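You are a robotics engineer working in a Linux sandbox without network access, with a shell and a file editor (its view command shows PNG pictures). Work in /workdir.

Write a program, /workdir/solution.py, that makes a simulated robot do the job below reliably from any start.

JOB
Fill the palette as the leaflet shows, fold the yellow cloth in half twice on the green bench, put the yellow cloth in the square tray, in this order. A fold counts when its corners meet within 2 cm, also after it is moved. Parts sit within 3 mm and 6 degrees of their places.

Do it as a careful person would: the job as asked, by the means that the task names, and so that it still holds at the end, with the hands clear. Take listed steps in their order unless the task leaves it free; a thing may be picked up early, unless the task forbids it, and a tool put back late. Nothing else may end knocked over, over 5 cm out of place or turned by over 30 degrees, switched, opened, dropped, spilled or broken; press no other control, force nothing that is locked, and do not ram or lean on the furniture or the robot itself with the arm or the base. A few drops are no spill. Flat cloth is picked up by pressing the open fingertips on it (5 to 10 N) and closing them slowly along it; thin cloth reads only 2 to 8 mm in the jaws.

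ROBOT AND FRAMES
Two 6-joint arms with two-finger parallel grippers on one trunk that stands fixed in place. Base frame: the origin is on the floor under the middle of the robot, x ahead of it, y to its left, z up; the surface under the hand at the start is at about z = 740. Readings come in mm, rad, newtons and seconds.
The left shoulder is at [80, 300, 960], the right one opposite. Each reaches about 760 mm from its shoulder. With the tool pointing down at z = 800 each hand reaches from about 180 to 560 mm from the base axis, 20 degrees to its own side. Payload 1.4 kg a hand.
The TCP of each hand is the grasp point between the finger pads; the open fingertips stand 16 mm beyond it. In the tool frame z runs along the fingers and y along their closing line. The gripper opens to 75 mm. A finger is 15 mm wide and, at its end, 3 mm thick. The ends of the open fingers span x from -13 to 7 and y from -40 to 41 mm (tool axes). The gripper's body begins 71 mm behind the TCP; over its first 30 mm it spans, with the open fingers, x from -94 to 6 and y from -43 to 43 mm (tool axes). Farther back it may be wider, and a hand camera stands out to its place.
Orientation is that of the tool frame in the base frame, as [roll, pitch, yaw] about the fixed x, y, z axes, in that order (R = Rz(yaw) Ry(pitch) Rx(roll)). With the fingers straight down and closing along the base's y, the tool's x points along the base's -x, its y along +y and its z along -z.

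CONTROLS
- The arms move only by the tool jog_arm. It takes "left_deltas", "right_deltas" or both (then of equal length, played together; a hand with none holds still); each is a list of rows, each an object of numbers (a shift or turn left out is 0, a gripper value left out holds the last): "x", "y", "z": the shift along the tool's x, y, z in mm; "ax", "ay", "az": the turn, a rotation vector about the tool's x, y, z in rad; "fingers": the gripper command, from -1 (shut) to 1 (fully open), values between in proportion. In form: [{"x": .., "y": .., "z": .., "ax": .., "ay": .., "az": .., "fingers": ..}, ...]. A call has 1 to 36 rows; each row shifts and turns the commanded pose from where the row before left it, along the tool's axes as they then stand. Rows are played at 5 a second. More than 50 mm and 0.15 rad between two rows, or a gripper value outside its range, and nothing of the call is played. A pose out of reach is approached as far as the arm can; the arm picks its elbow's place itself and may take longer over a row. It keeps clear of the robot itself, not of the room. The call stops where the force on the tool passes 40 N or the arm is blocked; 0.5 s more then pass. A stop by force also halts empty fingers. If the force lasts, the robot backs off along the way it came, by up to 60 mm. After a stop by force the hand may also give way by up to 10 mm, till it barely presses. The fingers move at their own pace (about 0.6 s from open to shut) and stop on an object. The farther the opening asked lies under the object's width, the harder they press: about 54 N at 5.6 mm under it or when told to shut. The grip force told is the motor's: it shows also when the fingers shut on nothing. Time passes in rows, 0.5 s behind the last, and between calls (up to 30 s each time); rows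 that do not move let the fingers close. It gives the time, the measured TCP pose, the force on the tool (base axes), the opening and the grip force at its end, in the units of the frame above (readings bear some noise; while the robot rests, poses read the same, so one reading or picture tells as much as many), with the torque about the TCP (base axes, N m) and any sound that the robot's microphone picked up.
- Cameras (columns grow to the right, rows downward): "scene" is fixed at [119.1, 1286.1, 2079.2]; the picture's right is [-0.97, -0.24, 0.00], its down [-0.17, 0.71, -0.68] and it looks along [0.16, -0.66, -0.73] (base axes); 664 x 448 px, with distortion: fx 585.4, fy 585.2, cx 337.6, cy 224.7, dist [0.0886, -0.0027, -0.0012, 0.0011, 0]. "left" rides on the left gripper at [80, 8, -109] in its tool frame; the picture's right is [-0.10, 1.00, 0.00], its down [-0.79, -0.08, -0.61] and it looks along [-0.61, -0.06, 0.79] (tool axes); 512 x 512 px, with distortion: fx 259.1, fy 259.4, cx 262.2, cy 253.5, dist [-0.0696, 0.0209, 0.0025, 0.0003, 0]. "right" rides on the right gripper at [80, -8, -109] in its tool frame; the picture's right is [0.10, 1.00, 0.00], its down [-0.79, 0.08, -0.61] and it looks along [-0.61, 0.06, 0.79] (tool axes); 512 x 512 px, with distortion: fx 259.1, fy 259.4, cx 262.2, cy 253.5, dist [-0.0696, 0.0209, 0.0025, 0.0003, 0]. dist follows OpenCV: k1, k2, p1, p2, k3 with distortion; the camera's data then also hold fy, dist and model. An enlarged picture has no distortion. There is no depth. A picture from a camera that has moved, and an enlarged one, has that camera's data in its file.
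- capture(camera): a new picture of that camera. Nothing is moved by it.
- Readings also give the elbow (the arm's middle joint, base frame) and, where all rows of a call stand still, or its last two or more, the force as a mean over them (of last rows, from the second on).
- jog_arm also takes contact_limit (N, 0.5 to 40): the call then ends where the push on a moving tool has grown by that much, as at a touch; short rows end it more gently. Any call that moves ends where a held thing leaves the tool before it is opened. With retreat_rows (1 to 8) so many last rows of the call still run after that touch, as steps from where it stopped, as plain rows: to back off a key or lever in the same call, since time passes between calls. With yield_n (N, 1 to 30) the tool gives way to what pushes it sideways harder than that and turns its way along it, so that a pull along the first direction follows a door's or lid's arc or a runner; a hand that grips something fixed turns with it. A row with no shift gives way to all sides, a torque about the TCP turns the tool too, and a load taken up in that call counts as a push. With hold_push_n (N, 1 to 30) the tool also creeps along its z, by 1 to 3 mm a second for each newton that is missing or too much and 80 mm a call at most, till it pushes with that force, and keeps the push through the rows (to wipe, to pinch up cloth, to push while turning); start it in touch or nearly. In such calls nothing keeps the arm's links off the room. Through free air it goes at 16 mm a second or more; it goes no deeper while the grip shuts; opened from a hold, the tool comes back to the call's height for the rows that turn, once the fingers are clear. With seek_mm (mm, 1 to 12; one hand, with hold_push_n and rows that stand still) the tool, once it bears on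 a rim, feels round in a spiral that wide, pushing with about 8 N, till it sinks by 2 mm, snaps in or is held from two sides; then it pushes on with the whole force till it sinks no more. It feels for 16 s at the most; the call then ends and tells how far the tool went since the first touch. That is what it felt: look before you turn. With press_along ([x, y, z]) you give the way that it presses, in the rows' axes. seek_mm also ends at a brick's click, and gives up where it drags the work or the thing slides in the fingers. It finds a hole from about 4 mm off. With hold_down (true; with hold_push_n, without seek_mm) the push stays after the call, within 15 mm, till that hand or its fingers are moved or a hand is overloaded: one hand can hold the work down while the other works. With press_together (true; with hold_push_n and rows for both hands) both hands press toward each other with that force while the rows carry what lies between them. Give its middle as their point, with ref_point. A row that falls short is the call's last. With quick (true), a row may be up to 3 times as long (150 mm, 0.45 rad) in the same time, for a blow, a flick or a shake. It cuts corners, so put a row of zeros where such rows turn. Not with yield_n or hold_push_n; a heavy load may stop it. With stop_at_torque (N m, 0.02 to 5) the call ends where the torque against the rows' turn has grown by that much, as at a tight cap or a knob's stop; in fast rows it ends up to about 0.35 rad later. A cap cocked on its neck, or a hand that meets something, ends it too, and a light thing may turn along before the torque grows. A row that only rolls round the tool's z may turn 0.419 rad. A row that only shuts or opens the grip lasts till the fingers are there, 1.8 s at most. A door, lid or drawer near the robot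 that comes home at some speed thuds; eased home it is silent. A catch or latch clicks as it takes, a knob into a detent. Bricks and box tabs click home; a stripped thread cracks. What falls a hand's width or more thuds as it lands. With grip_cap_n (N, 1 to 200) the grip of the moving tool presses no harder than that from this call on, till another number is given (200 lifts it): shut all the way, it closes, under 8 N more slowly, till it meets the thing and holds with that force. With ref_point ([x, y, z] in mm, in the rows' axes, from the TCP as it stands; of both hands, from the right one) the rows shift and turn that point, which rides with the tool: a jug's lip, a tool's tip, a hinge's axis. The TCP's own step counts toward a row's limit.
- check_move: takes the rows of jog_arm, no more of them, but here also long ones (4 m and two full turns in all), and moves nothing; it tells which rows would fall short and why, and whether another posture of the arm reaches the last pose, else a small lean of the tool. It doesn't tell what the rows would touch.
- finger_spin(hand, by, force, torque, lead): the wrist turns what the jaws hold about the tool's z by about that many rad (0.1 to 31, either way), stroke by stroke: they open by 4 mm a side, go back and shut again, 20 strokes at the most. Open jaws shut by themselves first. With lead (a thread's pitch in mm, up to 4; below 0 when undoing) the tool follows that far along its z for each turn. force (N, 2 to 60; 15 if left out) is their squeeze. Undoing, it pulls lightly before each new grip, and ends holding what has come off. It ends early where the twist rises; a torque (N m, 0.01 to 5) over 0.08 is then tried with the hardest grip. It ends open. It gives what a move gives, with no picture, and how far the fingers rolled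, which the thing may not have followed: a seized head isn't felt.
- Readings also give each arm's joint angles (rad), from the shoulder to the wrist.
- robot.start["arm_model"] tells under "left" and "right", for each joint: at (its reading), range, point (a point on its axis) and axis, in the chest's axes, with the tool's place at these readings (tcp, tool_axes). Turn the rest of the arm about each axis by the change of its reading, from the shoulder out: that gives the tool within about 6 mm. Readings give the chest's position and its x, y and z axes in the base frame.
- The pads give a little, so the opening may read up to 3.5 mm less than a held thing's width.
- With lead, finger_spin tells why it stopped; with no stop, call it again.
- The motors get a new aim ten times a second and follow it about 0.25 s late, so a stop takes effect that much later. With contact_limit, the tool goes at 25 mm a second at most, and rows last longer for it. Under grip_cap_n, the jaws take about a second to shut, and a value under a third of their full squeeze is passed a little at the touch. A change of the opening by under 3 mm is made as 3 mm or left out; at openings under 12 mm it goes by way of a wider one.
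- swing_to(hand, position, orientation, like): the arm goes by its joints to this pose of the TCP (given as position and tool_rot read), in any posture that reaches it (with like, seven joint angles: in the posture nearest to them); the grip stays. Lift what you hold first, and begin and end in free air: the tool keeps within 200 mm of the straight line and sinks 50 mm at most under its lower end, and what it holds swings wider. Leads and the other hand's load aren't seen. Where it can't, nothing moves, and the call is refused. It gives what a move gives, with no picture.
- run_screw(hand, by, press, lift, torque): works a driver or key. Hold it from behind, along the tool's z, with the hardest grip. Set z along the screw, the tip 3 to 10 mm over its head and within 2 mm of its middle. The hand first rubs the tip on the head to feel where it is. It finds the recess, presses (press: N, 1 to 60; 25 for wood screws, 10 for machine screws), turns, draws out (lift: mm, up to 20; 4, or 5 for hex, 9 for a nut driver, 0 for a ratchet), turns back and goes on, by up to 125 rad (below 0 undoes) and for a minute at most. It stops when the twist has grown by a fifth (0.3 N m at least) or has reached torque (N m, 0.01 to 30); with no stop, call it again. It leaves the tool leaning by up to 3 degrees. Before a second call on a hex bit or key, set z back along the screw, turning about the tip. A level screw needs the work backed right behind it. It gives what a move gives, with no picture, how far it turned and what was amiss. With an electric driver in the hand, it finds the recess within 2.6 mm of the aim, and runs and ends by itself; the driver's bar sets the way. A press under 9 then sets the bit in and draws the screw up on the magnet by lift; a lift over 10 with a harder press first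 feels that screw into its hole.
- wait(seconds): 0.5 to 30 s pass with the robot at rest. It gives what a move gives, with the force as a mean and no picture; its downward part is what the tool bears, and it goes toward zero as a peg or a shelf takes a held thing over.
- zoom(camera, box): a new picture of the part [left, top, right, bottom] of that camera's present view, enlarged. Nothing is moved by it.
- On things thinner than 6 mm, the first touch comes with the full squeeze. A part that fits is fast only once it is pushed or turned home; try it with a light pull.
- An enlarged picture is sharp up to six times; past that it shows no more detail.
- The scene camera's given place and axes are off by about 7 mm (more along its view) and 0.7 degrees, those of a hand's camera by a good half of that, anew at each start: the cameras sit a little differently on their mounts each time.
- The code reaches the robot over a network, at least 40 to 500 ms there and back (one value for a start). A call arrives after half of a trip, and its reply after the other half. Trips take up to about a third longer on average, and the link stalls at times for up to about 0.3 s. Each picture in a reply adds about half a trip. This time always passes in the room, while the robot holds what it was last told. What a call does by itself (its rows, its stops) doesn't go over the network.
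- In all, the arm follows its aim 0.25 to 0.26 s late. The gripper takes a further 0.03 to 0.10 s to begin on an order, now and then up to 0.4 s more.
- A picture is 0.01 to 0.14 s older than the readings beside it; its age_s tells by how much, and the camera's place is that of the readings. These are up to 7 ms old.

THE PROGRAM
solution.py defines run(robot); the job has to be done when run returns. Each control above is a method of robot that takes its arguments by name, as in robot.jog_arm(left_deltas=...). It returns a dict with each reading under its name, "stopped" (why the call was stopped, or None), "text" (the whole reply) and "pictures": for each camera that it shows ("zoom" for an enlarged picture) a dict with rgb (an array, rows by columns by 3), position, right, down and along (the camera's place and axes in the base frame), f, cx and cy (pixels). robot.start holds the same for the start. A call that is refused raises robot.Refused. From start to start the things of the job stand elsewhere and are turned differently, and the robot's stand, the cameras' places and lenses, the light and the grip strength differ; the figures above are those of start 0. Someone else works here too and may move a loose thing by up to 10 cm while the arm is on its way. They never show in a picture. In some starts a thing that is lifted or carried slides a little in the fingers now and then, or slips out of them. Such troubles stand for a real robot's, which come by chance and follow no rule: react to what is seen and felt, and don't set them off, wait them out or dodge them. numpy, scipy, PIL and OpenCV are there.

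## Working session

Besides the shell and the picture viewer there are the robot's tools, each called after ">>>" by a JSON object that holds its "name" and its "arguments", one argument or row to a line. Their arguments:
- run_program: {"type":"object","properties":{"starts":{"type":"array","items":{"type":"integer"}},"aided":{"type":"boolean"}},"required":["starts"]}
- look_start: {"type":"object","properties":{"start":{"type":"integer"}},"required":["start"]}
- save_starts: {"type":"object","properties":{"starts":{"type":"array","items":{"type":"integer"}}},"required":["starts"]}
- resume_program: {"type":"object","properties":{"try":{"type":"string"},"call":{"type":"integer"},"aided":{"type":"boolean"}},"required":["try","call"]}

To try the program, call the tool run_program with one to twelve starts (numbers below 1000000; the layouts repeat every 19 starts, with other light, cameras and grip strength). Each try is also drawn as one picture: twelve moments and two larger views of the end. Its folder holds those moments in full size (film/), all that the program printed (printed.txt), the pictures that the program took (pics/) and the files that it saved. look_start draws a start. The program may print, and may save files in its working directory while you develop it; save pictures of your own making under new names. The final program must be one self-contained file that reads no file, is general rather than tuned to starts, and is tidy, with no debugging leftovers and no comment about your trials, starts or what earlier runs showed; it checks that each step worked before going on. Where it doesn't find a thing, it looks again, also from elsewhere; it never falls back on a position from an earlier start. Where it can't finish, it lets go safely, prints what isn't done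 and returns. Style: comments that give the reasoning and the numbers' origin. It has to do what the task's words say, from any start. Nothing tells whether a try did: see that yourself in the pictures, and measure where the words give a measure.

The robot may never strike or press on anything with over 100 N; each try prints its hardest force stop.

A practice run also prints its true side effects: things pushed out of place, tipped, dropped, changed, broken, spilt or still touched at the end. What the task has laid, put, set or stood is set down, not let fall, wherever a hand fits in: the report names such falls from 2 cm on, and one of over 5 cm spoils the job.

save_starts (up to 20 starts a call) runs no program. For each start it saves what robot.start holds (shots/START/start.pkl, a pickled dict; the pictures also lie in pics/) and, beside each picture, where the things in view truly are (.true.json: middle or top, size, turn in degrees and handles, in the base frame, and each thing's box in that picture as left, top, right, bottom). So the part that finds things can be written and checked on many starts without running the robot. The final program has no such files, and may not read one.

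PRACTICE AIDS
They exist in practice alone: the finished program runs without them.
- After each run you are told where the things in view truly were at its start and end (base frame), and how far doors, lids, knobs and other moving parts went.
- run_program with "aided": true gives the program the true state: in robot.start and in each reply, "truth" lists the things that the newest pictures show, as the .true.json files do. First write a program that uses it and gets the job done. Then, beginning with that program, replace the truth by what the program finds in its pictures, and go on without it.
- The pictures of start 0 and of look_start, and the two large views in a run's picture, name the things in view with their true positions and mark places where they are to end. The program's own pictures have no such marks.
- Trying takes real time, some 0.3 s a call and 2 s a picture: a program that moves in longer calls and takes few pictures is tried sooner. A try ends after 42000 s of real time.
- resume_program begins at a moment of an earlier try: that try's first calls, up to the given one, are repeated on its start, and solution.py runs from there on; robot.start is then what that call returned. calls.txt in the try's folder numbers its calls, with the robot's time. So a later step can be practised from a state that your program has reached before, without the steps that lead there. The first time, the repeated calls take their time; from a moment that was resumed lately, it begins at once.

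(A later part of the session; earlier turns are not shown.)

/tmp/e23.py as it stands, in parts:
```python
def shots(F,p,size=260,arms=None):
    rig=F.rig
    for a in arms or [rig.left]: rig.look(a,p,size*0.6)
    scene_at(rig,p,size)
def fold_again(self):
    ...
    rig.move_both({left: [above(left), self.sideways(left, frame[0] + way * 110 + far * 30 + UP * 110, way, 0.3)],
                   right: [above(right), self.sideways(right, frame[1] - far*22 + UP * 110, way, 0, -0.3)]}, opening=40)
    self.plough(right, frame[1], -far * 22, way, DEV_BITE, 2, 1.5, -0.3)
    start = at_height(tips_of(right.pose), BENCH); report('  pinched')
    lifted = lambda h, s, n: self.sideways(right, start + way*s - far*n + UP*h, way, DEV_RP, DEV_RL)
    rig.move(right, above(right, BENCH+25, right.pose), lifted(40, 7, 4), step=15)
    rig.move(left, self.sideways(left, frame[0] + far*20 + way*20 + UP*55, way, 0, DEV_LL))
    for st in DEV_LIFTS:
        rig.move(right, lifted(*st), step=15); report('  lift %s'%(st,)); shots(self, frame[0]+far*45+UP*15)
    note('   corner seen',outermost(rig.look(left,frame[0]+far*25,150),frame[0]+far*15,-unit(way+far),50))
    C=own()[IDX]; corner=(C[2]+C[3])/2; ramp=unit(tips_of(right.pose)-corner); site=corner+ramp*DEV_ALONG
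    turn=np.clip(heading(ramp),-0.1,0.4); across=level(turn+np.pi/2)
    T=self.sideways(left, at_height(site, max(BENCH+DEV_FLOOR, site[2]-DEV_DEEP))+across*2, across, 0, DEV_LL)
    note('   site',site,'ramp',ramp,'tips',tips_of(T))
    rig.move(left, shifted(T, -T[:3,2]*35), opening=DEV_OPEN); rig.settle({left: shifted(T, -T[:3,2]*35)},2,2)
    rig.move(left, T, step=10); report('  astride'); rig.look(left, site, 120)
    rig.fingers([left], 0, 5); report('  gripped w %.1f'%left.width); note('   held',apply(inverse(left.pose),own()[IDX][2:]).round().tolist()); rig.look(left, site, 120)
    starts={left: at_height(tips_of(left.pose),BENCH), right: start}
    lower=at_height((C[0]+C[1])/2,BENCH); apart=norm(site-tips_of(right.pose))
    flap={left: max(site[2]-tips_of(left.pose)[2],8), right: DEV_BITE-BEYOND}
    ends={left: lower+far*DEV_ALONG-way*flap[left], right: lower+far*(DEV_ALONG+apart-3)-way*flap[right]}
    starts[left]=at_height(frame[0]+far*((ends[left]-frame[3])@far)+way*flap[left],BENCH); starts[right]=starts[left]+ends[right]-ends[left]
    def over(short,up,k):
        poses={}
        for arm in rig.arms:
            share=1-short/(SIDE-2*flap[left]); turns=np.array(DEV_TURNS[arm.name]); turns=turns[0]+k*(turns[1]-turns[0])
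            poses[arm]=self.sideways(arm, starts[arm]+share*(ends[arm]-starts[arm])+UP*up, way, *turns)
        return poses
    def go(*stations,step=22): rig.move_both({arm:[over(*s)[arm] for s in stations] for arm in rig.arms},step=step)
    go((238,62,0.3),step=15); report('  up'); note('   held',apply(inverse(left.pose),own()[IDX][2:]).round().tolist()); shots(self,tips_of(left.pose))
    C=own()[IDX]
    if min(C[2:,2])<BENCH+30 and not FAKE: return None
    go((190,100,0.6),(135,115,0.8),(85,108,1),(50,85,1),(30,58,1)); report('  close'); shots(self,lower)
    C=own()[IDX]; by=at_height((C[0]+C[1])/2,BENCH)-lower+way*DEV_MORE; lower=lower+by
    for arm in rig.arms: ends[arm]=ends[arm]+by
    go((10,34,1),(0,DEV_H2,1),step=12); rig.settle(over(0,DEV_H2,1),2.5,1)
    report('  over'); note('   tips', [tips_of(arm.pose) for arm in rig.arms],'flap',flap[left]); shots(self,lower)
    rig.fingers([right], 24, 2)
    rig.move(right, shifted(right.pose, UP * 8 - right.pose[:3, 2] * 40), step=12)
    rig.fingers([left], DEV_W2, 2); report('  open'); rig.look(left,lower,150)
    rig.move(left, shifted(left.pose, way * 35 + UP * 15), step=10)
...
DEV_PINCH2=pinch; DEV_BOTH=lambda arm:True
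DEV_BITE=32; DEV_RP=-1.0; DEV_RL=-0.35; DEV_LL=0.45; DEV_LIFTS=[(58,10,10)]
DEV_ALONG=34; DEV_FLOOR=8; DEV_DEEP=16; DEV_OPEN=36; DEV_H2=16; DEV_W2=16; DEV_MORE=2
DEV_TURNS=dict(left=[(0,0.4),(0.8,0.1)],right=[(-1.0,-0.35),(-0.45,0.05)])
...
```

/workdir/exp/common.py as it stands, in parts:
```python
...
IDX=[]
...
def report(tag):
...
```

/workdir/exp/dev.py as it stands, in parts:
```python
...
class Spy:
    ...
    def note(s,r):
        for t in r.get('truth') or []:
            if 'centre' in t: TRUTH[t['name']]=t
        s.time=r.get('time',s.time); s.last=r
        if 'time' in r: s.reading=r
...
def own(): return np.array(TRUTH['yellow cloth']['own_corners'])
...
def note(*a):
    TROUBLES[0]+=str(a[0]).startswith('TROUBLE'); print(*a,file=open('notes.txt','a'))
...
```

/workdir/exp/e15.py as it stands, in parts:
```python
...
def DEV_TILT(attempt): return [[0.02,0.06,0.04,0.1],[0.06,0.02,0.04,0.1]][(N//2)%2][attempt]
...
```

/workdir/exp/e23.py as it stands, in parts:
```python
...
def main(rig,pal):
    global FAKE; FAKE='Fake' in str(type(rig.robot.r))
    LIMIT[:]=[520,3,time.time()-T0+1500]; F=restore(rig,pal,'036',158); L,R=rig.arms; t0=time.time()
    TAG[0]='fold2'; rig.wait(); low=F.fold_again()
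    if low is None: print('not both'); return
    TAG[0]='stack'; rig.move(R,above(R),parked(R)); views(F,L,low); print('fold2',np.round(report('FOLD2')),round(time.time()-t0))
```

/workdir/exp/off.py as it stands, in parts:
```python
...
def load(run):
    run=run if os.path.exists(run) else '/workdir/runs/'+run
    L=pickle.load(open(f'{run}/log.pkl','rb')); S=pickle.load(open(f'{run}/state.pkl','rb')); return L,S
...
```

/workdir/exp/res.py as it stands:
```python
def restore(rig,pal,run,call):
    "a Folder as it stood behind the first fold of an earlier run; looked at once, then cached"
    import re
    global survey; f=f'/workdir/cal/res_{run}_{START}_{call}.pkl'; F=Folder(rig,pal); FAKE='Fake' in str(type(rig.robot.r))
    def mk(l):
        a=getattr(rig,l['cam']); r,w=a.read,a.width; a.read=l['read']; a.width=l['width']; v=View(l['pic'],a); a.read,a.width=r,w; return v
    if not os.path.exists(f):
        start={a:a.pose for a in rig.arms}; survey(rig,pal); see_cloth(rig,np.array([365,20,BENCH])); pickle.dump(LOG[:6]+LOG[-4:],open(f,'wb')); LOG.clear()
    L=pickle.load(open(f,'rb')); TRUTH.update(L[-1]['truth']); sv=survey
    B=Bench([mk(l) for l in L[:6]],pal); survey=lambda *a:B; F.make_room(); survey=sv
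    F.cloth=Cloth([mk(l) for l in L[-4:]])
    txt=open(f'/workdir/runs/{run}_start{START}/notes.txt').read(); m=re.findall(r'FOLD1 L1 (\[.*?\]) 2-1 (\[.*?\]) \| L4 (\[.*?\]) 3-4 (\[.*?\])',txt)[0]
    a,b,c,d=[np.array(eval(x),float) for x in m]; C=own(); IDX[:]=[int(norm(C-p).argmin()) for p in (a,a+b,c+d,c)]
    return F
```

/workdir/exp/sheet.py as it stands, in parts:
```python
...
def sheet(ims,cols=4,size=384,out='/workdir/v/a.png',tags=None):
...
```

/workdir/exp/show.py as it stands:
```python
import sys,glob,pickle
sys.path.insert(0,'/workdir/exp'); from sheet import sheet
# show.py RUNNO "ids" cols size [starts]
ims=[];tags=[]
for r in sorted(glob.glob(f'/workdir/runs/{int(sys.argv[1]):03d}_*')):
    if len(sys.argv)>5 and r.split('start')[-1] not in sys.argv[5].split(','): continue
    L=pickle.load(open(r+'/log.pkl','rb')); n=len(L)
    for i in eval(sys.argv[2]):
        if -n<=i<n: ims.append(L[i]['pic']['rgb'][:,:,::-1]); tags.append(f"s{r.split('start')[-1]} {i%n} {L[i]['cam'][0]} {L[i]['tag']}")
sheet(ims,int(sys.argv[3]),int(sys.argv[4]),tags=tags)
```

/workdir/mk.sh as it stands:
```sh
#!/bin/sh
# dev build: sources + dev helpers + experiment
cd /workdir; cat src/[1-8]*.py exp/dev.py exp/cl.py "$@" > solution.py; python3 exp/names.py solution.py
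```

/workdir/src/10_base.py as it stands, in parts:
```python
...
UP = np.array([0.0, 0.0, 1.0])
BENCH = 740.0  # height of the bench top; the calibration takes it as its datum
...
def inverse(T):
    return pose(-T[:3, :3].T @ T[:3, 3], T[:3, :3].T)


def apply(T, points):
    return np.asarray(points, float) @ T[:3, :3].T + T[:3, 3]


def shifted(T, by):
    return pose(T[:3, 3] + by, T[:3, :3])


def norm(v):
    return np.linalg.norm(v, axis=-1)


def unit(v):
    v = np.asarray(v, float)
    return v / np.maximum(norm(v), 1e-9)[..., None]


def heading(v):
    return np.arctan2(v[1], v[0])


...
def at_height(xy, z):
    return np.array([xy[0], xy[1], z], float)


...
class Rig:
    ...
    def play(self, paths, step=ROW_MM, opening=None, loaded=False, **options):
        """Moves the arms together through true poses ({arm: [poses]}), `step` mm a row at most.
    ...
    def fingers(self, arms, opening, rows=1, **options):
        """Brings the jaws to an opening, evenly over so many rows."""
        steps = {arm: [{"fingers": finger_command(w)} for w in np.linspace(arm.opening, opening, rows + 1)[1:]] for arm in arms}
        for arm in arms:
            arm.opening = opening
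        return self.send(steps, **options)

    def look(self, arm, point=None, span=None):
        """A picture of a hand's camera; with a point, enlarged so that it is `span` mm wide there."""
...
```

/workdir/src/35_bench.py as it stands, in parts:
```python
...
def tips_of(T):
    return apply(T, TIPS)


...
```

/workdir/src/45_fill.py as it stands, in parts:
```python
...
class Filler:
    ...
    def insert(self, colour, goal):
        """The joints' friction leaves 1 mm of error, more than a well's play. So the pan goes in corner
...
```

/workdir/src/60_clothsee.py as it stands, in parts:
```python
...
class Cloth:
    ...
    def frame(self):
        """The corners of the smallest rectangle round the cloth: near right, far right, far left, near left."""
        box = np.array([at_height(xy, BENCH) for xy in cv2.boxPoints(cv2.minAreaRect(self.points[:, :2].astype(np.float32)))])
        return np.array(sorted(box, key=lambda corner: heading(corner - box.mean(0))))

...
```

View /workdir/v/a.png

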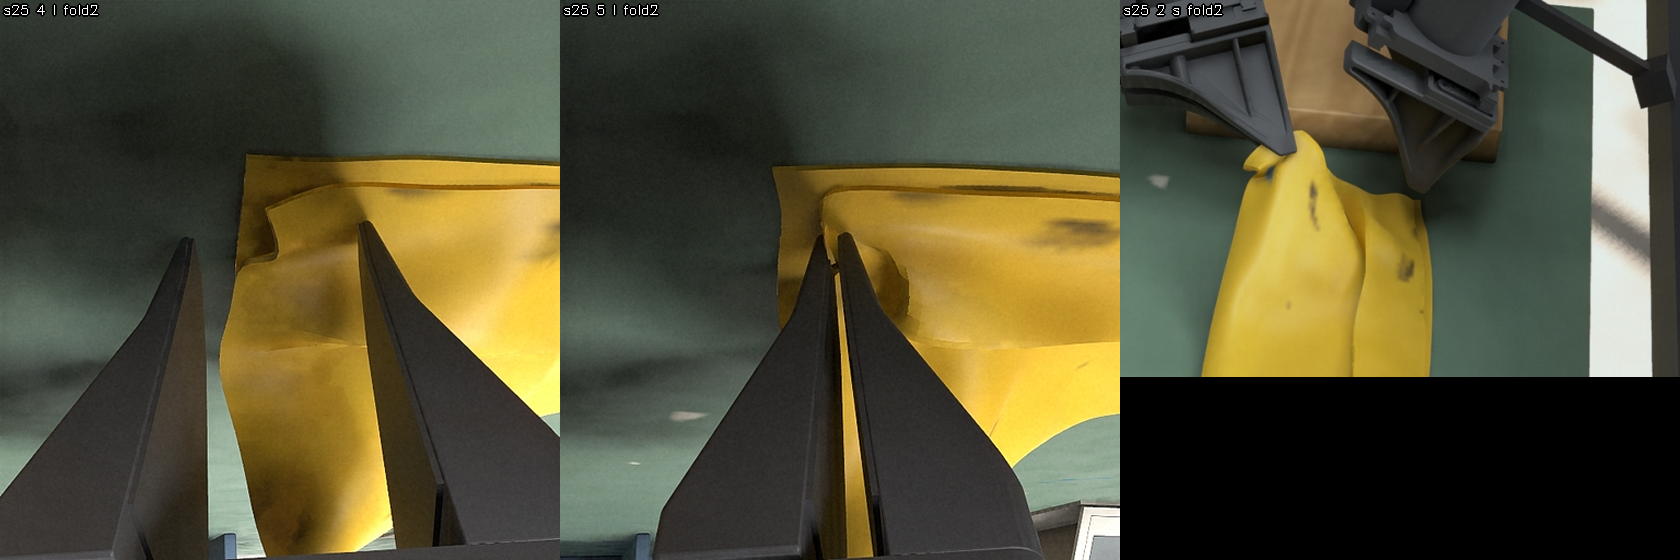

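```bash
cd /workdir; python3 - <<'EOF'
s=open('/workdir/exp/e23.py').read()
s=s.replace("DEV_LIFTS=[(58,10,10)]","DEV_LIFTS=[(70,8,10)]").replace("DEV_ALONG=34; DEV_FLOOR=8; DEV_DEEP=16; DEV_OPEN=36","DEV_ALONG=44; DEV_FLOOR=3; DEV_OPEN=38; DEV_TILT=-0.12; DEV_FOLLOW=8")
s=s.replace("shots(self, frame[0]+far*45+UP*15)","shots(self, frame[0]+far*45+UP*15); rig.look(right)")
s=s.replace("ramp=unit(tips_of(right.pose)-corner); site=corner+ramp*DEV_ALONG","ramp=unit(at_height(tips_of(right.pose)-corner,0)); site=corner+unit(ramp+far)*DEV_ALONG")
s=s.replace("turn=np.clip(heading(ramp),-0.1,0.4)","turn=np.clip(heading(ramp+far),-0.1,0.4)")
s=s.replace("at_height(site, max(BENCH+DEV_FLOOR, site[2]-DEV_DEEP))+across*2, across, 0, DEV_LL)","at_height(site, BENCH+DEV_FLOOR)+across*6, across, DEV_TILT, DEV_LL)")
s=s.replace("rig.look(left, site, 120)\n    rig.fingers([left], 0, 5);","rig.look(left, site, 120); rig.look(right); note('   tips',tips_of(left.pose),left.force)\n    rig.play({left:[shifted(T,across*DEV_FOLLOW)]},step=4,loaded=True); rig.fingers([left],16,3); report('  half'); rig.look(left, site, 120); rig.look(right)\n    rig.fingers([left], 0, 2); note('   tips',tips_of(left.pose),left.force);")
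s=s.replace("apart=norm(site-tips_of(right.pose))","apart=norm(tips_of(left.pose)-tips_of(right.pose))-6").replace("flap={left: max(site[2]-tips_of(left.pose)[2],8),","flap={left: 16,")
open('/workdir/exp/e23.py','w').write(s)
EOF
sed "s/restore(rig,pal,'036',158)/restore(rig,pal,'034',0)/" exp/e23.py > /tmp/e23.py; ./mk.sh exp/common.py exp/res.py /tmp/e23.py >/dev/null; python3 exp/t6.py 9 | cut -c1-170;  ./mk.sh exp/common.py exp/res.py exp/e23.py > /dev/null
```

```text
  pinched              {'wrist': 229, 'x': 300, 'gap': 48} [[307.0, -25.0, 850.0], [417.0, -106.0, 755.0]] [np.float64(0.41), np.float64(0.2)]
  lift (70, 8, 10)     {'gap': 32, 'wrist': 268, 'x': 162} [[298.0, -115.0, 795.0], [407.0, -98.0, 810.0]] [np.float64(0.3), np.float64(0.18)]
  astride              {'gap': 12, 'wrist': 250, 'x': 164} [[330.0, -111.0, 743.0], [407.0, -98.0, 810.0]] [np.float64(0.2), np.float64(0.18)]
  half                 {'gap': 14, 'wrist': 247, 'x': 172} [[329.0, -103.0, 743.0], [407.0, -98.0, 810.0]] [np.float64(0.22), np.float64(0.18)]
  gripped w 4.0        {'gap': 19, 'wrist': 250, 'x': 172} [[329.0, -103.0, 743.0], [407.0, -98.0, 810.0]] [np.float64(0.22), np.float64(0.18)]
  up                   {'gap': 27, 'wrist': 252, 'x': 179} [[330.0, -79.0, 802.0], [424.0, -89.0, 802.0]] [np.float64(0.41), np.float64(0.27)]
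  close                {'gap': 41, 'wrist': 255, 'x': 311} [[328.0, 135.0, 798.0], [422.0, 126.0, 798.0]] [np.float64(0.63), np.float64(0.16)]
  over                 {'gap': 42, 'wrist': 256, 'x': 214} [[328.0, 168.0, 756.0], [422.0, 158.0, 756.0]] [np.float64(0.62), np.float64(0.08)]
  open                 {'gap': 42, 'wrist': 256, 'x': 214} [[328.0, 168.0, 756.0], [420.0, 141.0, 800.0]] [np.float64(0.62), np.float64(0.12)]
  free                 {'gap': 59, 'wrist': 287, 'x': 213} [[328.0, 203.0, 771.0], [420.0, 141.0, 800.0]] [np.float64(0.61), np.float64(0.12)]
FOLD2                  {'gap': 98, 'wrist': 324, 'x': 217} [[276.0, 193.0, 802.0], [229.0, -519.0, 984.0]] [np.float64(0.54), np.float64(0.1)]
fold2 [  4.  22. 296. 300. 305. 309.] 1
```

>>> {"name": "resume_program", "arguments": {
  "try": "036_start25",
  "call": 158,
  "aided": true
}}

```text
start 25: the program ran to its end; ended at 243 s after 41 calls; force stops 0; side effects: quay tray was pushed out of place; quay cloth is still touched; picture: runs/040_start25/film.png
truly, at the start (base frame, mm): china palette middle [308.0, 319.0, 748.0], turned -83.0 degrees; yellow paint pan middle [583.0, 380.0, 749.0], turned 164.0 degrees; orange paint pan middle [419.0, 216.0, 749.0], turned -5.0 degrees; red paint pan middle [509.0, 373.0, 758.0], turned 118.0 degrees; purple paint pan middle [517.0, 426.0, 758.0], turned -71.0 degrees; blue paint pan middle [560.0, 216.0, 749.0], turned -49.0 degrees; green paint pan middle [430.0, 411.0, 758.0], turned 0.0 degrees; brown paint pan middle [503.0, 499.0, 758.0], turned 125.0 degrees; black paint pan middle [433.0, 314.0, 758.0], turned 170.0 degrees; yellow cloth middle [404.0, 81.0, 760.0], its own corners [[336.0, 107.0, 741.0], [390.0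, 15.0, 741.0], [444.0, -7.0, 741.0], [530.0, 174.0, 741.0]], 25% lying open; green bench top [600.0, 300.0, 740.0], turned -90.0 degrees; square tray top [339.0, -134.0, 745.0], turned -94.0 degrees; square tray middle [339.0, -134.0, 755.0], turned -94.0 degrees; pan board middle [465.0, 380.0, 744.0], turned -90.0 degrees
truly, at the end (base frame, mm): china palette middle [308.0, 319.0, 748.0], turned -83.0 degrees; yellow paint pan middle [583.0, 380.0, 749.0], turned 164.0 degrees; orange paint pan middle [419.0, 216.0, 749.0], turned -5.0 degrees; red paint pan middle [509.0, 373.0, 758.0], turned 118.0 degrees; purple paint pan middle [517.0, 426.0, 758.0], turned -71.0 degrees; blue paint pan middle [560.0, 216.0, 749.0], turned -49.0 degrees; green paint pan middle [430.0, 411.0, 758.0], turned 0.0 degrees; brown paint pan middle [503.0, 499.0, 758.0], turned 125.0 degrees; black paint pan middle [433.0, 314.0, 758.0], turned 170.0 degrees; yellow cloth middle [364.0, 10.0, 752.0], its own corners [[280.0, 143.0, 748.0], [309.0, -96.0, 769.0], [313.0, -95.0, 773.0], [288.0, 147.0, 749.0]], 38% lying open; green bench top [600.0, 300.0, 740.0], turned -90.0 degrees; square tray middle [368.0, -311.0, 755.0], turned -90.0 degrees
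not both
real 160 243.2
```

```bash
cd /workdir; r=$(ls runs | tail -1); cat runs/$r/notes.txt | cut -c1-240; python3 exp/show.py ${r:0:3} "range(1,21)" 5 330 25
```

```text
room [439.  30. 740.] tray [ 364. -315.  745.] 0.0 goal [ 371. -315.  745.] true [368.0, -311.0, 755.0] end -399
  rim right corner [ 433.6 -136.   740. ] [-6.2  8.   0. ] rim [ 411.6 -137.8  740. ] log 0
  PLOUGH 32 slid [-8.  15.7 -1. ] w 2.2 lean 0.3 0.02 [[3, -4, 0], [5, -7, -1], [7, -9, -2], [5, -4, 1]] held [[100, 266, 94], [97, -32, 39], [100, -37, 43], [95, 268, 92]]
  pinched L1 [290, 161, 749] 2-1 [-6, -3, 0] | L4 [300, -150, 741] 3-4 [5, 4, 5] d [7, 8] top 764.0 log 1
  lift (70, 8, 10) L1 [289, 156, 749] 2-1 [-5, -2, 0] | L4 [317, -154, 743] 3-4 [3, 4, 1] d [5, 5] top 828.0 log 1
   corner seen [ 324.5 -154.9  741.5]
   site [ 361.1 -139.3  743.5] ramp [0.8 0.5 0. ] tips [ 359.4 -133.5  743. ]
  astride L1 [289, 155, 749] 2-1 [-5, -2, 0] | L4 [323, -154, 742] 3-4 [0, 2, 3] d [5, 4] top 824.0 log 5
   tips [ 355.8 -139.7  756.2] [-2.2 -0.6  2.1]
  call 29 jog_arm None [('left hand out of reach, approached as far as the arm can', 'row 1 (row 1: the arm would meet the other arm; short by 4.0 mm and 0.0 rad)')]
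  half L1 [289, 151, 749] 2-1 [-6, -2, 0] | L4 [326, -154, 741] 3-4 [-3, 0, 2] d [6, 4] top 822.0 log 7
   tips [ 354.1 -135.7  754.3] [-3.9  1.3  2.9]
  gripped w 2.2 L1 [288, 147, 749] 2-1 [-8, -4, -1] | L4 [329, -139, 741] 3-4 [-4, -11, 4] d [9, 12] top 824.0 log 9
   held [[34.0, -6.0, 10.0], [29.0, 4.0, 17.0]]
  up L1 [288, 147, 749] 2-1 [-8, -4, -1] | L4 [313, -95, 772] 3-4 [-4, -1, -4] d [9, 6] top 822.0 log 10
   held [[37.0, -4.0, 28.0], [32.0, -4.0, 25.0]]
```

View /workdir/v/a.png

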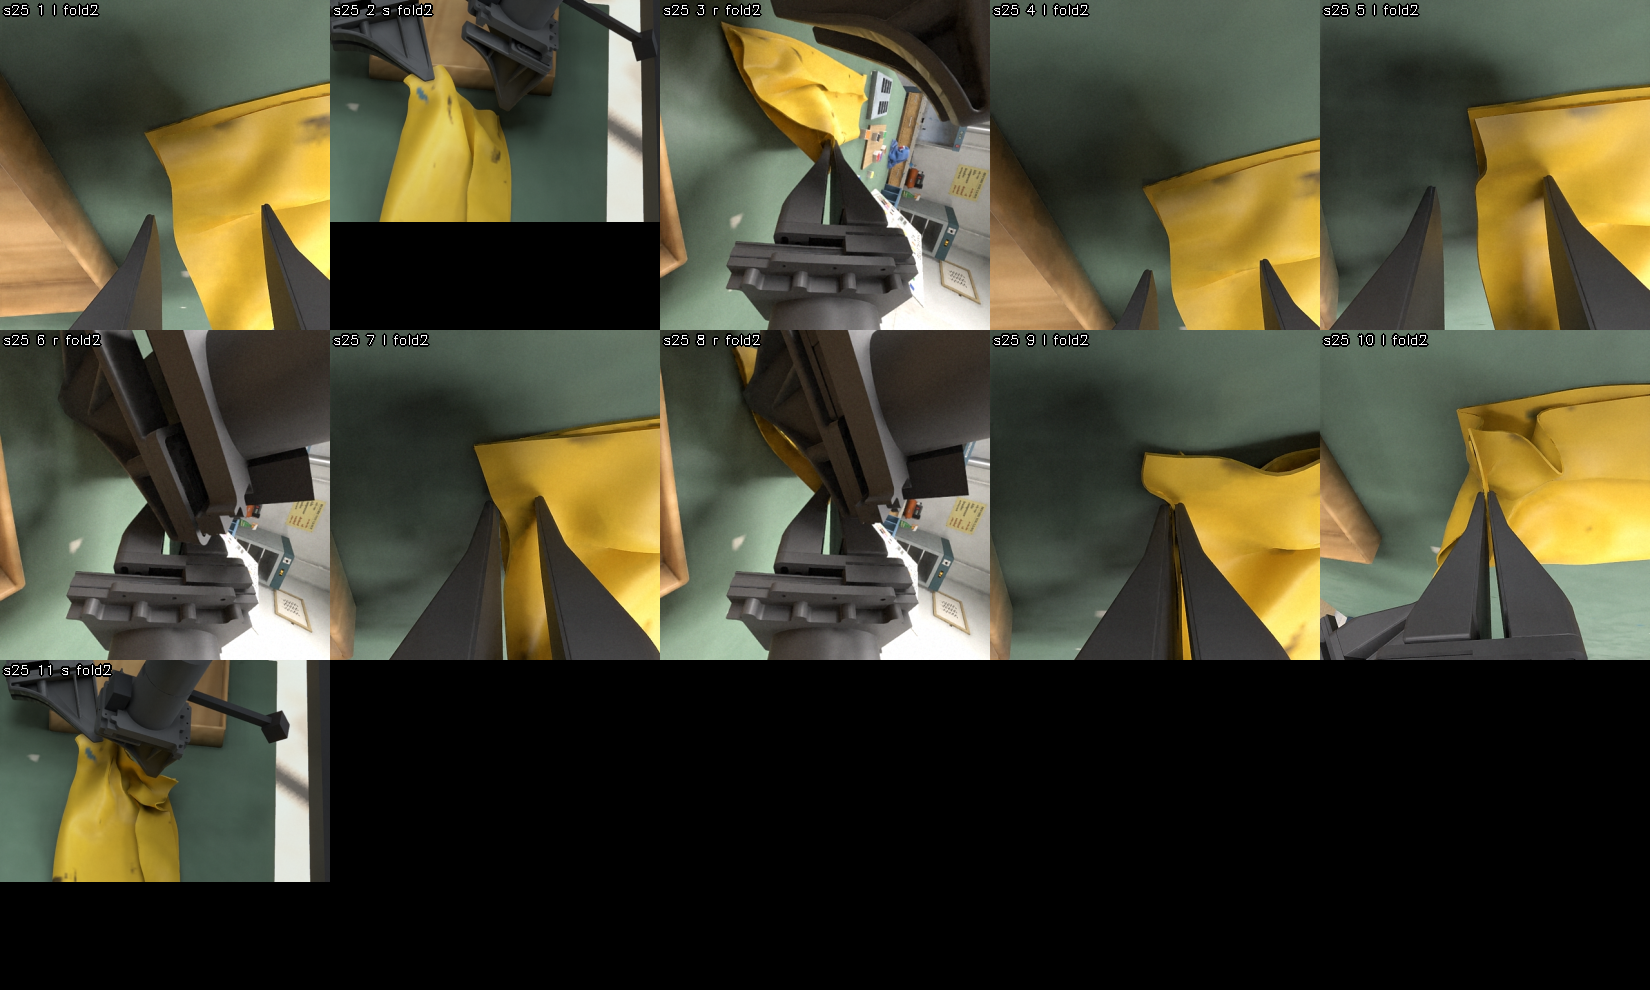

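```bash
cd /workdir; python3 - <<'EOF'
s=open('/workdir/exp/e23.py').read()
s=s.replace("DEV_LIFTS=[(70,8,10)]","DEV_LIFTS=[(62,8,4)]").replace("DEV_ALONG=44;","DEV_ALONG=40;").replace("<BENCH+30 and","<BENCH+18 and")
s=s.replace("; rig.look(right)","")
s=s.replace("along=","along=").replace("ends={left: lower+far*DEV_ALONG-way*flap[left], right: lower+far*(DEV_ALONG+apart-3)-way*flap[right]}","along=32; ends={left: lower+far*along-way*flap[left], right: lower+far*(along+apart-3)-way*flap[right]}")
s=s.replace("go((190,100,0.6),(135,115,0.8),(85,108,1),(50,85,1),(30,58,1)); report('  close')","go((190,100,0.6),(135,115,0.8)); report('  mid'); shots(self,tips_of(left.pose)-UP*40); go((85,108,1),(50,85,1),(30,58,1)); report('  close'); note('   held',apply(inverse(left.pose),own()[IDX][2:]).round().tolist(),'tips',tips_of(left.pose))")
open('/workdir/exp/e23.py','w').write(s)
EOF
sed "s/restore(rig,pal,'036',158)/restore(rig,pal,'034',0)/" exp/e23.py > /tmp/e23.py; ./mk.sh exp/common.py exp/res.py /tmp/e23.py >/dev/null; python3 exp/t6.py 9 | cut -c1-120;  ./mk.sh exp/common.py exp/res.py exp/e23.py > /dev/null
```

```text
  pinched              {'wrist': 229, 'x': 300, 'gap': 48} [[307.0, -25.0, 850.0], [417.0, -106.0, 755.0]] [np.float64(0
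  lift (62, 8, 4)      {'gap': 34, 'wrist': 268, 'x': 162} [[298.0, -115.0, 795.0], [413.0, -98.0, 802.0]] [np.float64(0
  astride              {'gap': 14, 'wrist': 260, 'x': 163} [[326.0, -111.0, 743.0], [413.0, -98.0, 802.0]] [np.float64(0
  half                 {'gap': 17, 'wrist': 257, 'x': 169} [[325.0, -103.0, 743.0], [413.0, -98.0, 802.0]] [np.float64(0
  gripped w 4.0        {'gap': 22, 'wrist': 260, 'x': 169} [[325.0, -103.0, 743.0], [413.0, -98.0, 802.0]] [np.float64(0
  up                   {'gap': 29, 'wrist': 261, 'x': 174} [[318.0, -80.0, 802.0], [415.0, -89.0, 802.0]] [np.float64(0.
  mid                  {'gap': 43, 'wrist': 262, 'x': 299} [[317.0, 27.0, 855.0], [414.0, 17.0, 855.0]] [np.float64(0.59
  close                {'gap': 41, 'wrist': 256, 'x': 299} [[316.0, 135.0, 798.0], [413.0, 125.0, 798.0]] [np.float64(0.
  over                 {'gap': 43, 'wrist': 257, 'x': 202} [[316.0, 168.0, 756.0], [413.0, 158.0, 756.0]] [np.float64(0.
  open                 {'gap': 43, 'wrist': 257, 'x': 202} [[316.0, 168.0, 756.0], [411.0, 141.0, 800.0]] [np.float64(0.
  free                 {'gap': 61, 'wrist': 288, 'x': 201} [[316.0, 203.0, 771.0], [411.0, 141.0, 800.0]] [np.float64(0.
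FOLD2                  {'wrist': 325, 'x': 205, 'gap': 99} [[276.0, 193.0, 802.0], [229.0, -519.0, 984.0]] [np.float64(0
fold2 [  4.  22. 296. 300. 305. 309.] 1
```

>>> {"name": "resume_program", "arguments": {
  "try": "036_start25",
  "call": 158,
  "aided": true
}}

```text
start 25: the program ran to its end; ended at 244 s after 39 calls; force stops 0; side effects: quay tray was pushed out of place; quay cloth is still touched; picture: runs/041_start25/film.png
truly, at the start (base frame, mm): china palette middle [308.0, 319.0, 748.0], turned -83.0 degrees; yellow paint pan middle [583.0, 380.0, 749.0], turned 164.0 degrees; orange paint pan middle [419.0, 216.0, 749.0], turned -5.0 degrees; red paint pan middle [509.0, 373.0, 758.0], turned 118.0 degrees; purple paint pan middle [517.0, 426.0, 758.0], turned -71.0 degrees; blue paint pan middle [560.0, 216.0, 749.0], turned -49.0 degrees; green paint pan middle [430.0, 411.0, 758.0], turned 0.0 degrees; brown paint pan middle [503.0, 499.0, 758.0], turned 125.0 degrees; black paint pan middle [433.0, 314.0, 758.0], turned 170.0 degrees; yellow cloth middle [404.0, 81.0, 760.0], its own corners [[336.0, 107.0, 741.0], [390.0, 15.0, 741.0], [444.0, -7.0, 741.0], [530.0, 174.0, 741.0]], 25% lying open; green bench top [600.0, 300.0, 740.0], turned -90.0 degrees; square tray top [339.0, -134.0, 745.0], turned -94.0 degrees; square tray middle [339.0, -134.0, 755.0], turned -94.0 degrees; pan board middle [465.0, 380.0, 744.0], turned -90.0 degrees
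truly, at the end (base frame, mm): china palette middle [308.0, 319.0, 748.0], turned -83.0 degrees; yellow paint pan middle [583.0, 380.0, 749.0], turned 164.0 degrees; orange paint pan middle [419.0, 216.0, 749.0], turned -5.0 degrees; red paint pan middle [509.0, 373.0, 758.0], turned 118.0 degrees; purple paint pan middle [517.0, 426.0, 758.0], turned -71.0 degrees; blue paint pan middle [560.0, 216.0, 749.0], turned -49.0 degrees; green paint pan middle [430.0, 411.0, 758.0], turned 0.0 degrees; brown paint pan middle [503.0, 499.0, 758.0], turned 125.0 degrees; black paint pan middle [433.0, 314.0, 758.0], turned 170.0 degrees; yellow cloth middle [359.0, 8.0, 752.0], its own corners [[269.0, 139.0, 744.0], [301.0, -88.0, 804.0], [321.0, -155.0, 742.0], [286.0, 146.0, 749.0]], 43% lying open; green bench top [600.0, 300.0, 740.0], turned -90.0 degrees; square tray middle [368.0, -311.0, 755.0], turned -90.0 degrees
not both
real 152 243.2
```

```bash
cd /workdir; r=$(ls runs | tail -1); cat runs/$r/notes.txt | cut -c1-240; python3 exp/show.py ${r:0:3} "range(3,23)" 5 330 25
```

```text
room [439.  30. 740.] tray [ 364. -315.  745.] 0.0 goal [ 371. -315.  745.] true [368.0, -311.0, 755.0] end -399
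  rim right corner [ 433.  -134.8  740. ] [-6.8  9.2  0. ] rim [ 411. -137.  740.] log 0
  PLOUGH 32 slid [-3.6 15.2 -1.1] w 1.9 lean 0.3 0.02 [[3, -5, 0], [9, -8, 0], [13, -11, -2], [4, -4, 1]] held [[103, 267, 88], [98, -32, 35], [99, -38, 40], [99, 270, 87]]
  pinched L1 [289, 160, 749] 2-1 [-5, -3, 0] | L4 [306, -152, 741] 3-4 [3, 5, 5] d [6, 8] top 762.0 log 1
  lift (62, 8, 4) L1 [288, 155, 749] 2-1 [-5, -2, 0] | L4 [324, -155, 741] 3-4 [2, 5, 4] d [5, 7] top 818.0 log 1
   corner seen [ 329.4 -155.   741.5]
   site [ 363.3 -141.   743. ] ramp [0.8 0.5 0. ] tips [ 361.6 -135.3  743. ]
  astride L1 [288, 154, 749] 2-1 [-5, -2, 0] | L4 [329, -155, 743] 3-4 [1, 5, 5] d [5, 7] top 818.0 log 4
   tips [ 360.2 -138.2  751.2] [-2.   2.1  2.6]
  half L1 [286, 146, 749] 2-1 [-17, -7, -5] | L4 [333, -156, 741] 3-4 [7, -3, 11] d [19, 13] top 817.0 log 5
   tips [ 362.2 -136.   751.4] [-1.2 -1.   5. ]
  gripped w 1.9 L1 [286, 146, 749] 2-1 [-17, -7, -5] | L4 [334, -157, 741] 3-4 [4, 12, 24] d [19, 27] top 817.0 log 6
   held [[18.0, -2.0, -8.0], [35.0, -12.0, 11.0]]
  up L1 [286, 146, 749] 2-1 [-17, -7, -5] | L4 [321, -155, 742] 3-4 [-20, 67, 62] d [19, 93] top 817.0 log 7
   held [[19.0, -0.0, -6.0], [25.0, -53.0, 72.0]]
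```

View /workdir/v/a.png

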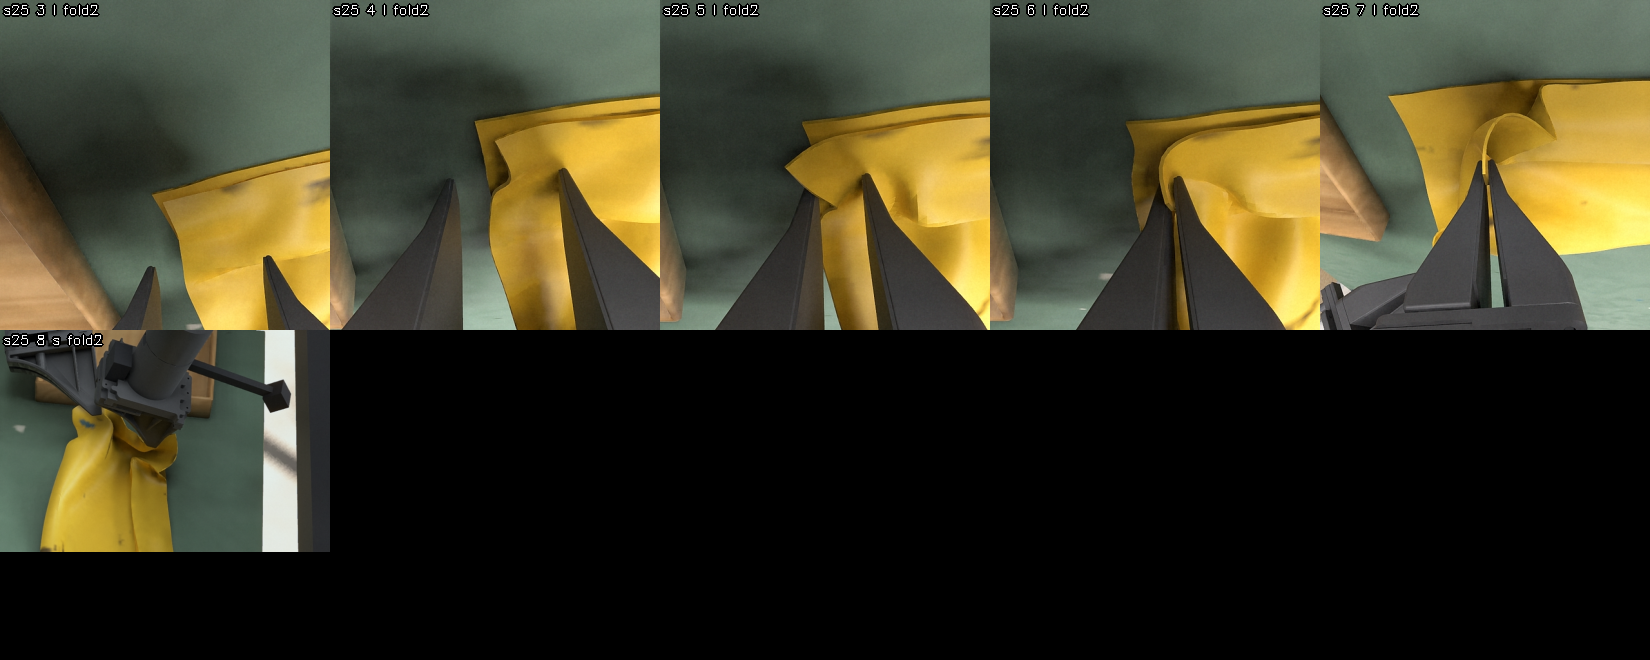

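```bash
cd /workdir; for s in 0 9 25 38 47 44 28 19 6; do echo "== $s"; grep -B14 "^FOLD1" runs/036_start$s/notes.txt | grep -E "  over|DROPPED|area|FOLD1|tips.*corners" | cut -c1-230; grep -E "^  (near|back) |  pinch" runs/036_start$s/notes.txt | tail -4 | cut -c1-170; done
```

```text
== 0
  over L1 [298, 176, 754] 2-1 [15, 2, 7] | L4 [285, -125, 741] 3-4 [25, 0, 9] d [17, 27] top 769.0 log 28
   tips [array([312.4, 160.8, 752.6]), array([ 315.9, -102.4,  749.4])] corners [array([282. , 183.6, 740. ]), array([ 285.5, -124.9,  740. ])] floor [743, 740]
DROPPED L1 [293, 177, 754] 2-1 [2, 7, -4] | L4 [286, -126, 741] 3-4 [2, 5, 2] d [8, 6] top 760.0 log 30
  area 0.49 True [321.9 152.2 321.9 152.2] call 173 log 38 t 219.4
FOLD1 L1 [286, 179, 748] 2-1 [-9, -5, 3] | L4 [287, -126, 741] 3-4 [1, 5, 2] d [11, 5] top 762.0 log 38
  pinch left slid [ 9.6 -0.2  2.7] w 2.4 2.4 lean 0.0 yaw -88 held [18.1  0.1  6.1]
  pinch right slid [ 7.6  0.1 -0.2] w 2.4 2.4 lean 0.07 yaw 92 held [25.1  6.7 13.1]
  back L1 [298, 176, 755] 2-1 [137, 3, 101] | L4 [288, -127, 741] 3-4 [139, 5, 109] d [170, 177] top 866.0 log 24
  near L1 [298, 176, 755] 2-1 [40, 1, 70] | L4 [288, -127, 741] 3-4 [47, 3, 74] d [81, 88] top 831.0 log 26
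== 9
  over L1 [285, 178, 752] 2-1 [23, 9, 3] | L4 [281, -129, 741] 3-4 [23, 5, 15] d [25, 28] top 771.0 log 28
   tips [array([308.7, 160.1, 758. ]), array([ 313.8, -103. ,  756.1])] corners [array([279. , 183.1, 740. ]), array([ 284.1, -127.3,  740. ])] floor [744, 742]
DROPPED L1 [282, 180, 743] 2-1 [-3, 4, 2] | L4 [281, -129, 741] 3-4 [1, 1, 2] d [5, 2] top 760.0 log 30
  area 0.49 True [322. 152. 322. 152.] call 174 log 38 t 234.0
FOLD1 L1 [281, 180, 743] 2-1 [-2, 4, 2] | L4 [281, -130, 741] 3-4 [-7, 3, 0] d [5, 8] top 760.0 log 38
  pinch left slid [ 9.7 -1.1  3.5] w 2.5 2.5 lean 0.0 yaw -85 held [28.4  0.2 16.6]
  pinch right slid [8.9 3.7 1.9] w 2.2 2.2 lean 0.14 yaw 95 held [24.2  9.3 13.3]
  back L1 [290, 173, 759] 2-1 [144, 16, 86] | L4 [284, -130, 741] 3-4 [140, 9, 108] d [168, 177] top 863.0 log 24
  near L1 [290, 173, 759] 2-1 [45, 13, 55] | L4 [283, -130, 741] 3-4 [47, 7, 75] d [72, 89] top 831.0 log 26
== 25
   tips [array([312.5, 145.6, 753.9]), array([ 324.2, -112.2,  748.7])] corners [array([281.1, 171.4, 740. ]), array([ 294.8, -140.5,  740. ])] floor [744, 739]
DROPPED L1 [289, 161, 750] 2-1 [7, 4, -6] | L4 [293, -140, 741] 3-4 [13, 4, 11] d [10, 17] top 765.0 log 30
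  area 0.47 True [322.7 146.1 322.7 146.1] call 158 log 38 t 201.1
FOLD1 L1 [285, 164, 748] 2-1 [-4, -2, 1] | L4 [293, -141, 743] 3-4 [7, 2, 3] d [5, 8] top 759.0 log 38
  pinch left slid [ 8.8 -0.8  4. ] w 2.6 2.6 lean 0.0 yaw -88 held [17.7 -1.3 11.6]
  pinch right slid [ 6.4  2.3 -0.9] w 2.6 2.2 lean 0.07 yaw 92 held [21.7 -0.1  3.2]
  back L1 [290, 160, 751] 2-1 [139, 17, 101] | L4 [293, -140, 741] 3-4 [140, 23, 122] d [173, 187] top 871.0 log 24
  near L1 [290, 160, 751] 2-1 [47, 6, 68] | L4 [293, -140, 741] 3-4 [57, 12, 85] d [83, 103] top 833.0 log 26
== 38
   tips [array([308.3, 155.9, 753.6]), array([ 312.9, -105.1,  751. ])] corners [array([276.7, 180. , 740. ]), array([ 282.7, -129. ,  740. ])] floor [744, 741]
DROPPED L1 [287, 174, 754] 2-1 [2, 4, -3] | L4 [282, -130, 741] 3-4 [-5, 7, 0] d [5, 9] top 771.0 log 30
  area 0.48 True [320. 156. 320. 156.] call 180 log 38 t 225.6
FOLD1 L1 [280, 177, 749] 2-1 [-10, -3, -3] | L4 [282, -131, 741] 3-4 [-1, 11, 2] d [11, 11] top 761.0 log 38
  pinch left slid [ 8.3 -0.4  3.6] w 2.8 2.8 lean 0.0 yaw -86 held [19.4 -1.4  8. ]
  pinch right slid [8.5 1.8 1.4] w 2.4 2.4 lean 0.07 yaw 94 held [25.6  7.3 14. ]
  back L1 [288, 175, 755] 2-1 [145, 4, 99] | L4 [284, -132, 741] 3-4 [142, 10, 109] d [176, 179] top 865.0 log 24
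  near L1 [288, 175, 755] 2-1 [44, -1, 68] | L4 [284, -132, 741] 3-4 [48, 5, 76] d [81, 90] top 831.0 log 26
== 47
  over L1 [285, 184, 741] 2-1 [33, -9, 16] | L4 [270, -130, 741] 3-4 [22, 3, 9] d [38, 24] top 767.0 log 28
   tips [array([316.7, 156.7, 752.9]), array([ 299.9, -104.5,  751. ])] corners [array([287.9, 182.3, 740. ]), array([ 269. , -126.1,  740. ])] floor [743, 741]
DROPPED L1 [285, 183, 741] 2-1 [-11, -8, 0] | L4 [270, -129, 741] 3-4 [17, 4, 3] d [14, 18] top 758.0 log 30
  area 0.51 True [316.2 160.7 316.2 160.7] call 164 log 38 t 262.9
FOLD1 L1 [285, 183, 741] 2-1 [-11, -8, 0] | L4 [270, -129, 741] 3-4 [11, 5, 3] d [14, 12] top 758.0 log 38
  pinch left slid [ 9.9 -0.7  3.4] w 2.3 2.3 lean 0.0 yaw -87 held [18.8  0.4  9.8]
  pinch right slid [11.3  3.2  1.4] w 2.3 2.3 lean 0.14 yaw 93 held [24.7  6.  14.6]
  back L1 [295, 182, 741] 2-1 [139, -1, 110] | L4 [274, -128, 741] 3-4 [156, 6, 107] d [177, 189] top 864.0 log 24
  near L1 [295, 182, 741] 2-1 [47, -7, 79] | L4 [270, -129, 741] 3-4 [55, 3, 74] d [92, 92] top 831.0 log 26
== 44
  over L1 [285, 168, 753] 2-1 [22, 13, 0] | L4 [280, -134, 742] 3-4 [21, 4, 13] d [26, 25] top 771.0 log 43
   tips [array([307.1, 154.9, 755.8]), array([ 310.6, -107.9,  754.1])] corners [array([277.5, 177.8, 740. ]), array([ 280.9, -132. ,  740. ])] floor [743, 739]
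DROPPED L1 [283, 168, 752] 2-1 [-16, 8, -11] | L4 [280, -134, 743] 3-4 [-3, -1, -2] d [21, 4] top 758.0 log 45
  area 0.50 True [322.6 156.1 322.6 156.1] call 207 log 53 t 296.8
FOLD1 L1 [283, 168, 752] 2-1 [-15, 9, -11] | L4 [280, -134, 743] 3-4 [-4, -1, -2] d [21, 5] top 758.0 log 53
  pinch left slid [ 9.6 -0.1  2.6] w 2.3 2.2 lean 0.0 yaw -89 held [26.  -0.1 16.6]
  pinch right slid [ 7.3  1.9 -1. ] w 2.3 2.2 lean 0.07 yaw 91 held [26.3  6.2 13.3]
  back L1 [284, 167, 753] 2-1 [150, 21, 92] | L4 [281, -133, 744] 3-4 [146, 9, 106] d [177, 181] top 866.0 log 39
  near L1 [284, 167, 753] 2-1 [48, 13, 59] | L4 [280, -134, 744] 3-4 [51, 3, 70] d [77, 87] top 830.0 log 41
== 28
  over L1 [273, 177, 741] 2-1 [30, 4, 14] | L4 [274, -133, 741] 3-4 [22, 2, 14] d [33, 26] top 773.0 log 28
   tips [array([302.5, 155.1, 760. ]), array([ 303.9, -108.1,  756.7])] corners [array([272.1, 179.6, 740. ]), array([ 274.3, -132.6,  740. ])] floor [744, 742]
DROPPED L1 [273, 177, 741] 2-1 [-23, 0, 1] | L4 [273, -133, 741] 3-4 [-3, 1, 2] d [23, 4] top 758.0 log 30
  area 0.55 True [323.7 169.8 323.7 169.8] call 168 log 38 t 241.3
FOLD1 L1 [272, 177, 741] 2-1 [-23, 0, 0] | L4 [273, -133, 741] 3-4 [-3, 1, 2] d [23, 4] top 758.0 log 38
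  pinch left slid [ 9.4 -0.8  4.5] w 2.4 2.4 lean 0.0 yaw -87 held [27.7  1.3 19.1]
  pinch right slid [8.4 1.8 1.8] w 2.2 2.2 lean 0.07 yaw 93 held [25.2  6.2 15. ]
  back L1 [273, 177, 741] 2-1 [165, 12, 101] | L4 [275, -133, 741] 3-4 [152, 10, 106] d [194, 186] top 863.0 log 24
  near L1 [273, 177, 741] 2-1 [59, 5, 71] | L4 [274, -134, 741] 3-4 [51, 4, 73] d [92, 89] top 831.0 log 26
== 19
   tips [array([314.4, 159.7, 752.2]), array([ 312.7, -103. ,  750.7])] corners [array([284.4, 182. , 740. ]), array([ 280.8, -125.3,  740. ])] floor [742, 741]
DROPPED L1 [301, 167, 741] 2-1 [-30, 6, 5] | L4 [279, -126, 741] 3-4 [1, 1, 2] d [31, 2] top 761.0 log 31
  area 0.48 True [322. 150. 322. 150.] call 183 log 39 t 322.6
FOLD1 L1 [301, 167, 741] 2-1 [-31, 6, 5] | L4 [279, -126, 741] 3-4 [1, 1, 2] d [32, 2] top 761.0 log 39
  pinch left slid [10.2 -0.1  2.5] w 2.5 2.5 lean 0.0 yaw -87 held [17.2 -1.8  6.3]
  pinch right slid [8.6 1.3 0.9] w 2.5 2.2 lean 0.07 yaw 93 held [25.7  6.6 14. ]
  back L1 [299, 168, 741] 2-1 [133, 9, 115] | L4 [282, -127, 742] 3-4 [146, 4, 108] d [176, 182] top 865.0 log 25
  near L1 [299, 168, 741] 2-1 [40, 6, 84] | L4 [282, -127, 742] 3-4 [49, 0, 73] d [93, 88] top 830.0 log 27
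== 6
  over L1 [281, 183, 744] 2-1 [29, -6, 13] | L4 [276, -126, 741] 3-4 [27, 1, 7] d [32, 28] top 766.0 log 28
   tips [array([310.8, 160.8, 751.9]), array([ 308.5, -100.5,  748.1])] corners [array([279.7, 186.3, 740. ]), array([ 278.8, -124.7,  740. ])] floor [743, 739]
DROPPED L1 [281, 182, 744] 2-1 [62, 1, 4] | L4 [276, -126, 741] 3-4 [65, 0, 15] d [62, 67] top 756.0 log 30
  area 0.48 True [324.3 145.4 324.3 145.4] call 156 log 38 t 210.4
FOLD1 L1 [281, 182, 744] 2-1 [62, 1, 5] | L4 [276, -126, 741] 3-4 [65, 0, 14] d [62, 66] top 755.0 log 38
  pinch left slid [ 9.7 -0.1  2.5] w 2.6 2.4 lean 0.0 yaw -85 held [18.2 -0.2  9.3]
  pinch right slid [10.4  3.1 -1.2] w 2.2 2.2 lean 0.07 yaw 95 held [27.   6.3 13.5]
  back L1 [281, 182, 744] 2-1 [149, -3, 111] | L4 [278, -126, 741] 3-4 [151, 5, 108] d [186, 186] top 866.0 log 24
  near L1 [281, 182, 744] 2-1 [53, -4, 79] | L4 [278, -126, 741] 3-4 [51, 4, 72] d [95, 88] top 832.0 log 26
```

```bash
cd /workdir; cat > exp/an41.py <<'EOF'
import sys,glob,pickle,re
sys.path.insert(0,'/workdir/exp'); from sheet import sheet
ims=[];tags=[]
for r in sorted(glob.glob('/workdir/runs/0[23][3469]_*')):
    if int(r.split('/')[-1][:3])<29: continue
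    try: L=pickle.load(open(r+'/log.pkl','rb'))
    except Exception: continue
    t=open(r+'/notes.txt').read()
    if 'FOLD1' not in t: continue
    k=t.index('FOLD1'); m=re.findall(r'area \S+ \w+ \[\s*(\S+)\s+(\S+).*log (\d+)',t[:k])[-1]; n=int(m[2])
    im=L[n-1]['pic']['rgb'][:,:,::-1]; ims.append(im); tags.append(r.split('/')[-1]+' w%s'%min(float(m[0]),float(m[1])))
print(len(ims)); sheet(ims[:24],6,280,tags=tags[:24])
EOF
python3 exp/an41.py; grep -n "over_hem(corners" src_029/70_fold.py src_033/70_fold.py src_034/70_fold.py | cut -c1-200
```

```text
18
src_034/70_fold.py:283:        self.over_hem(corners, half, (95, 100), DEV_TAUT)
src_034/70_fold.py:303:        rig.settle(self.over_hem(corners, half, (FLAP + DEV_H / 8 - 4, DEV_H), step=14), 2.5, 1)
```

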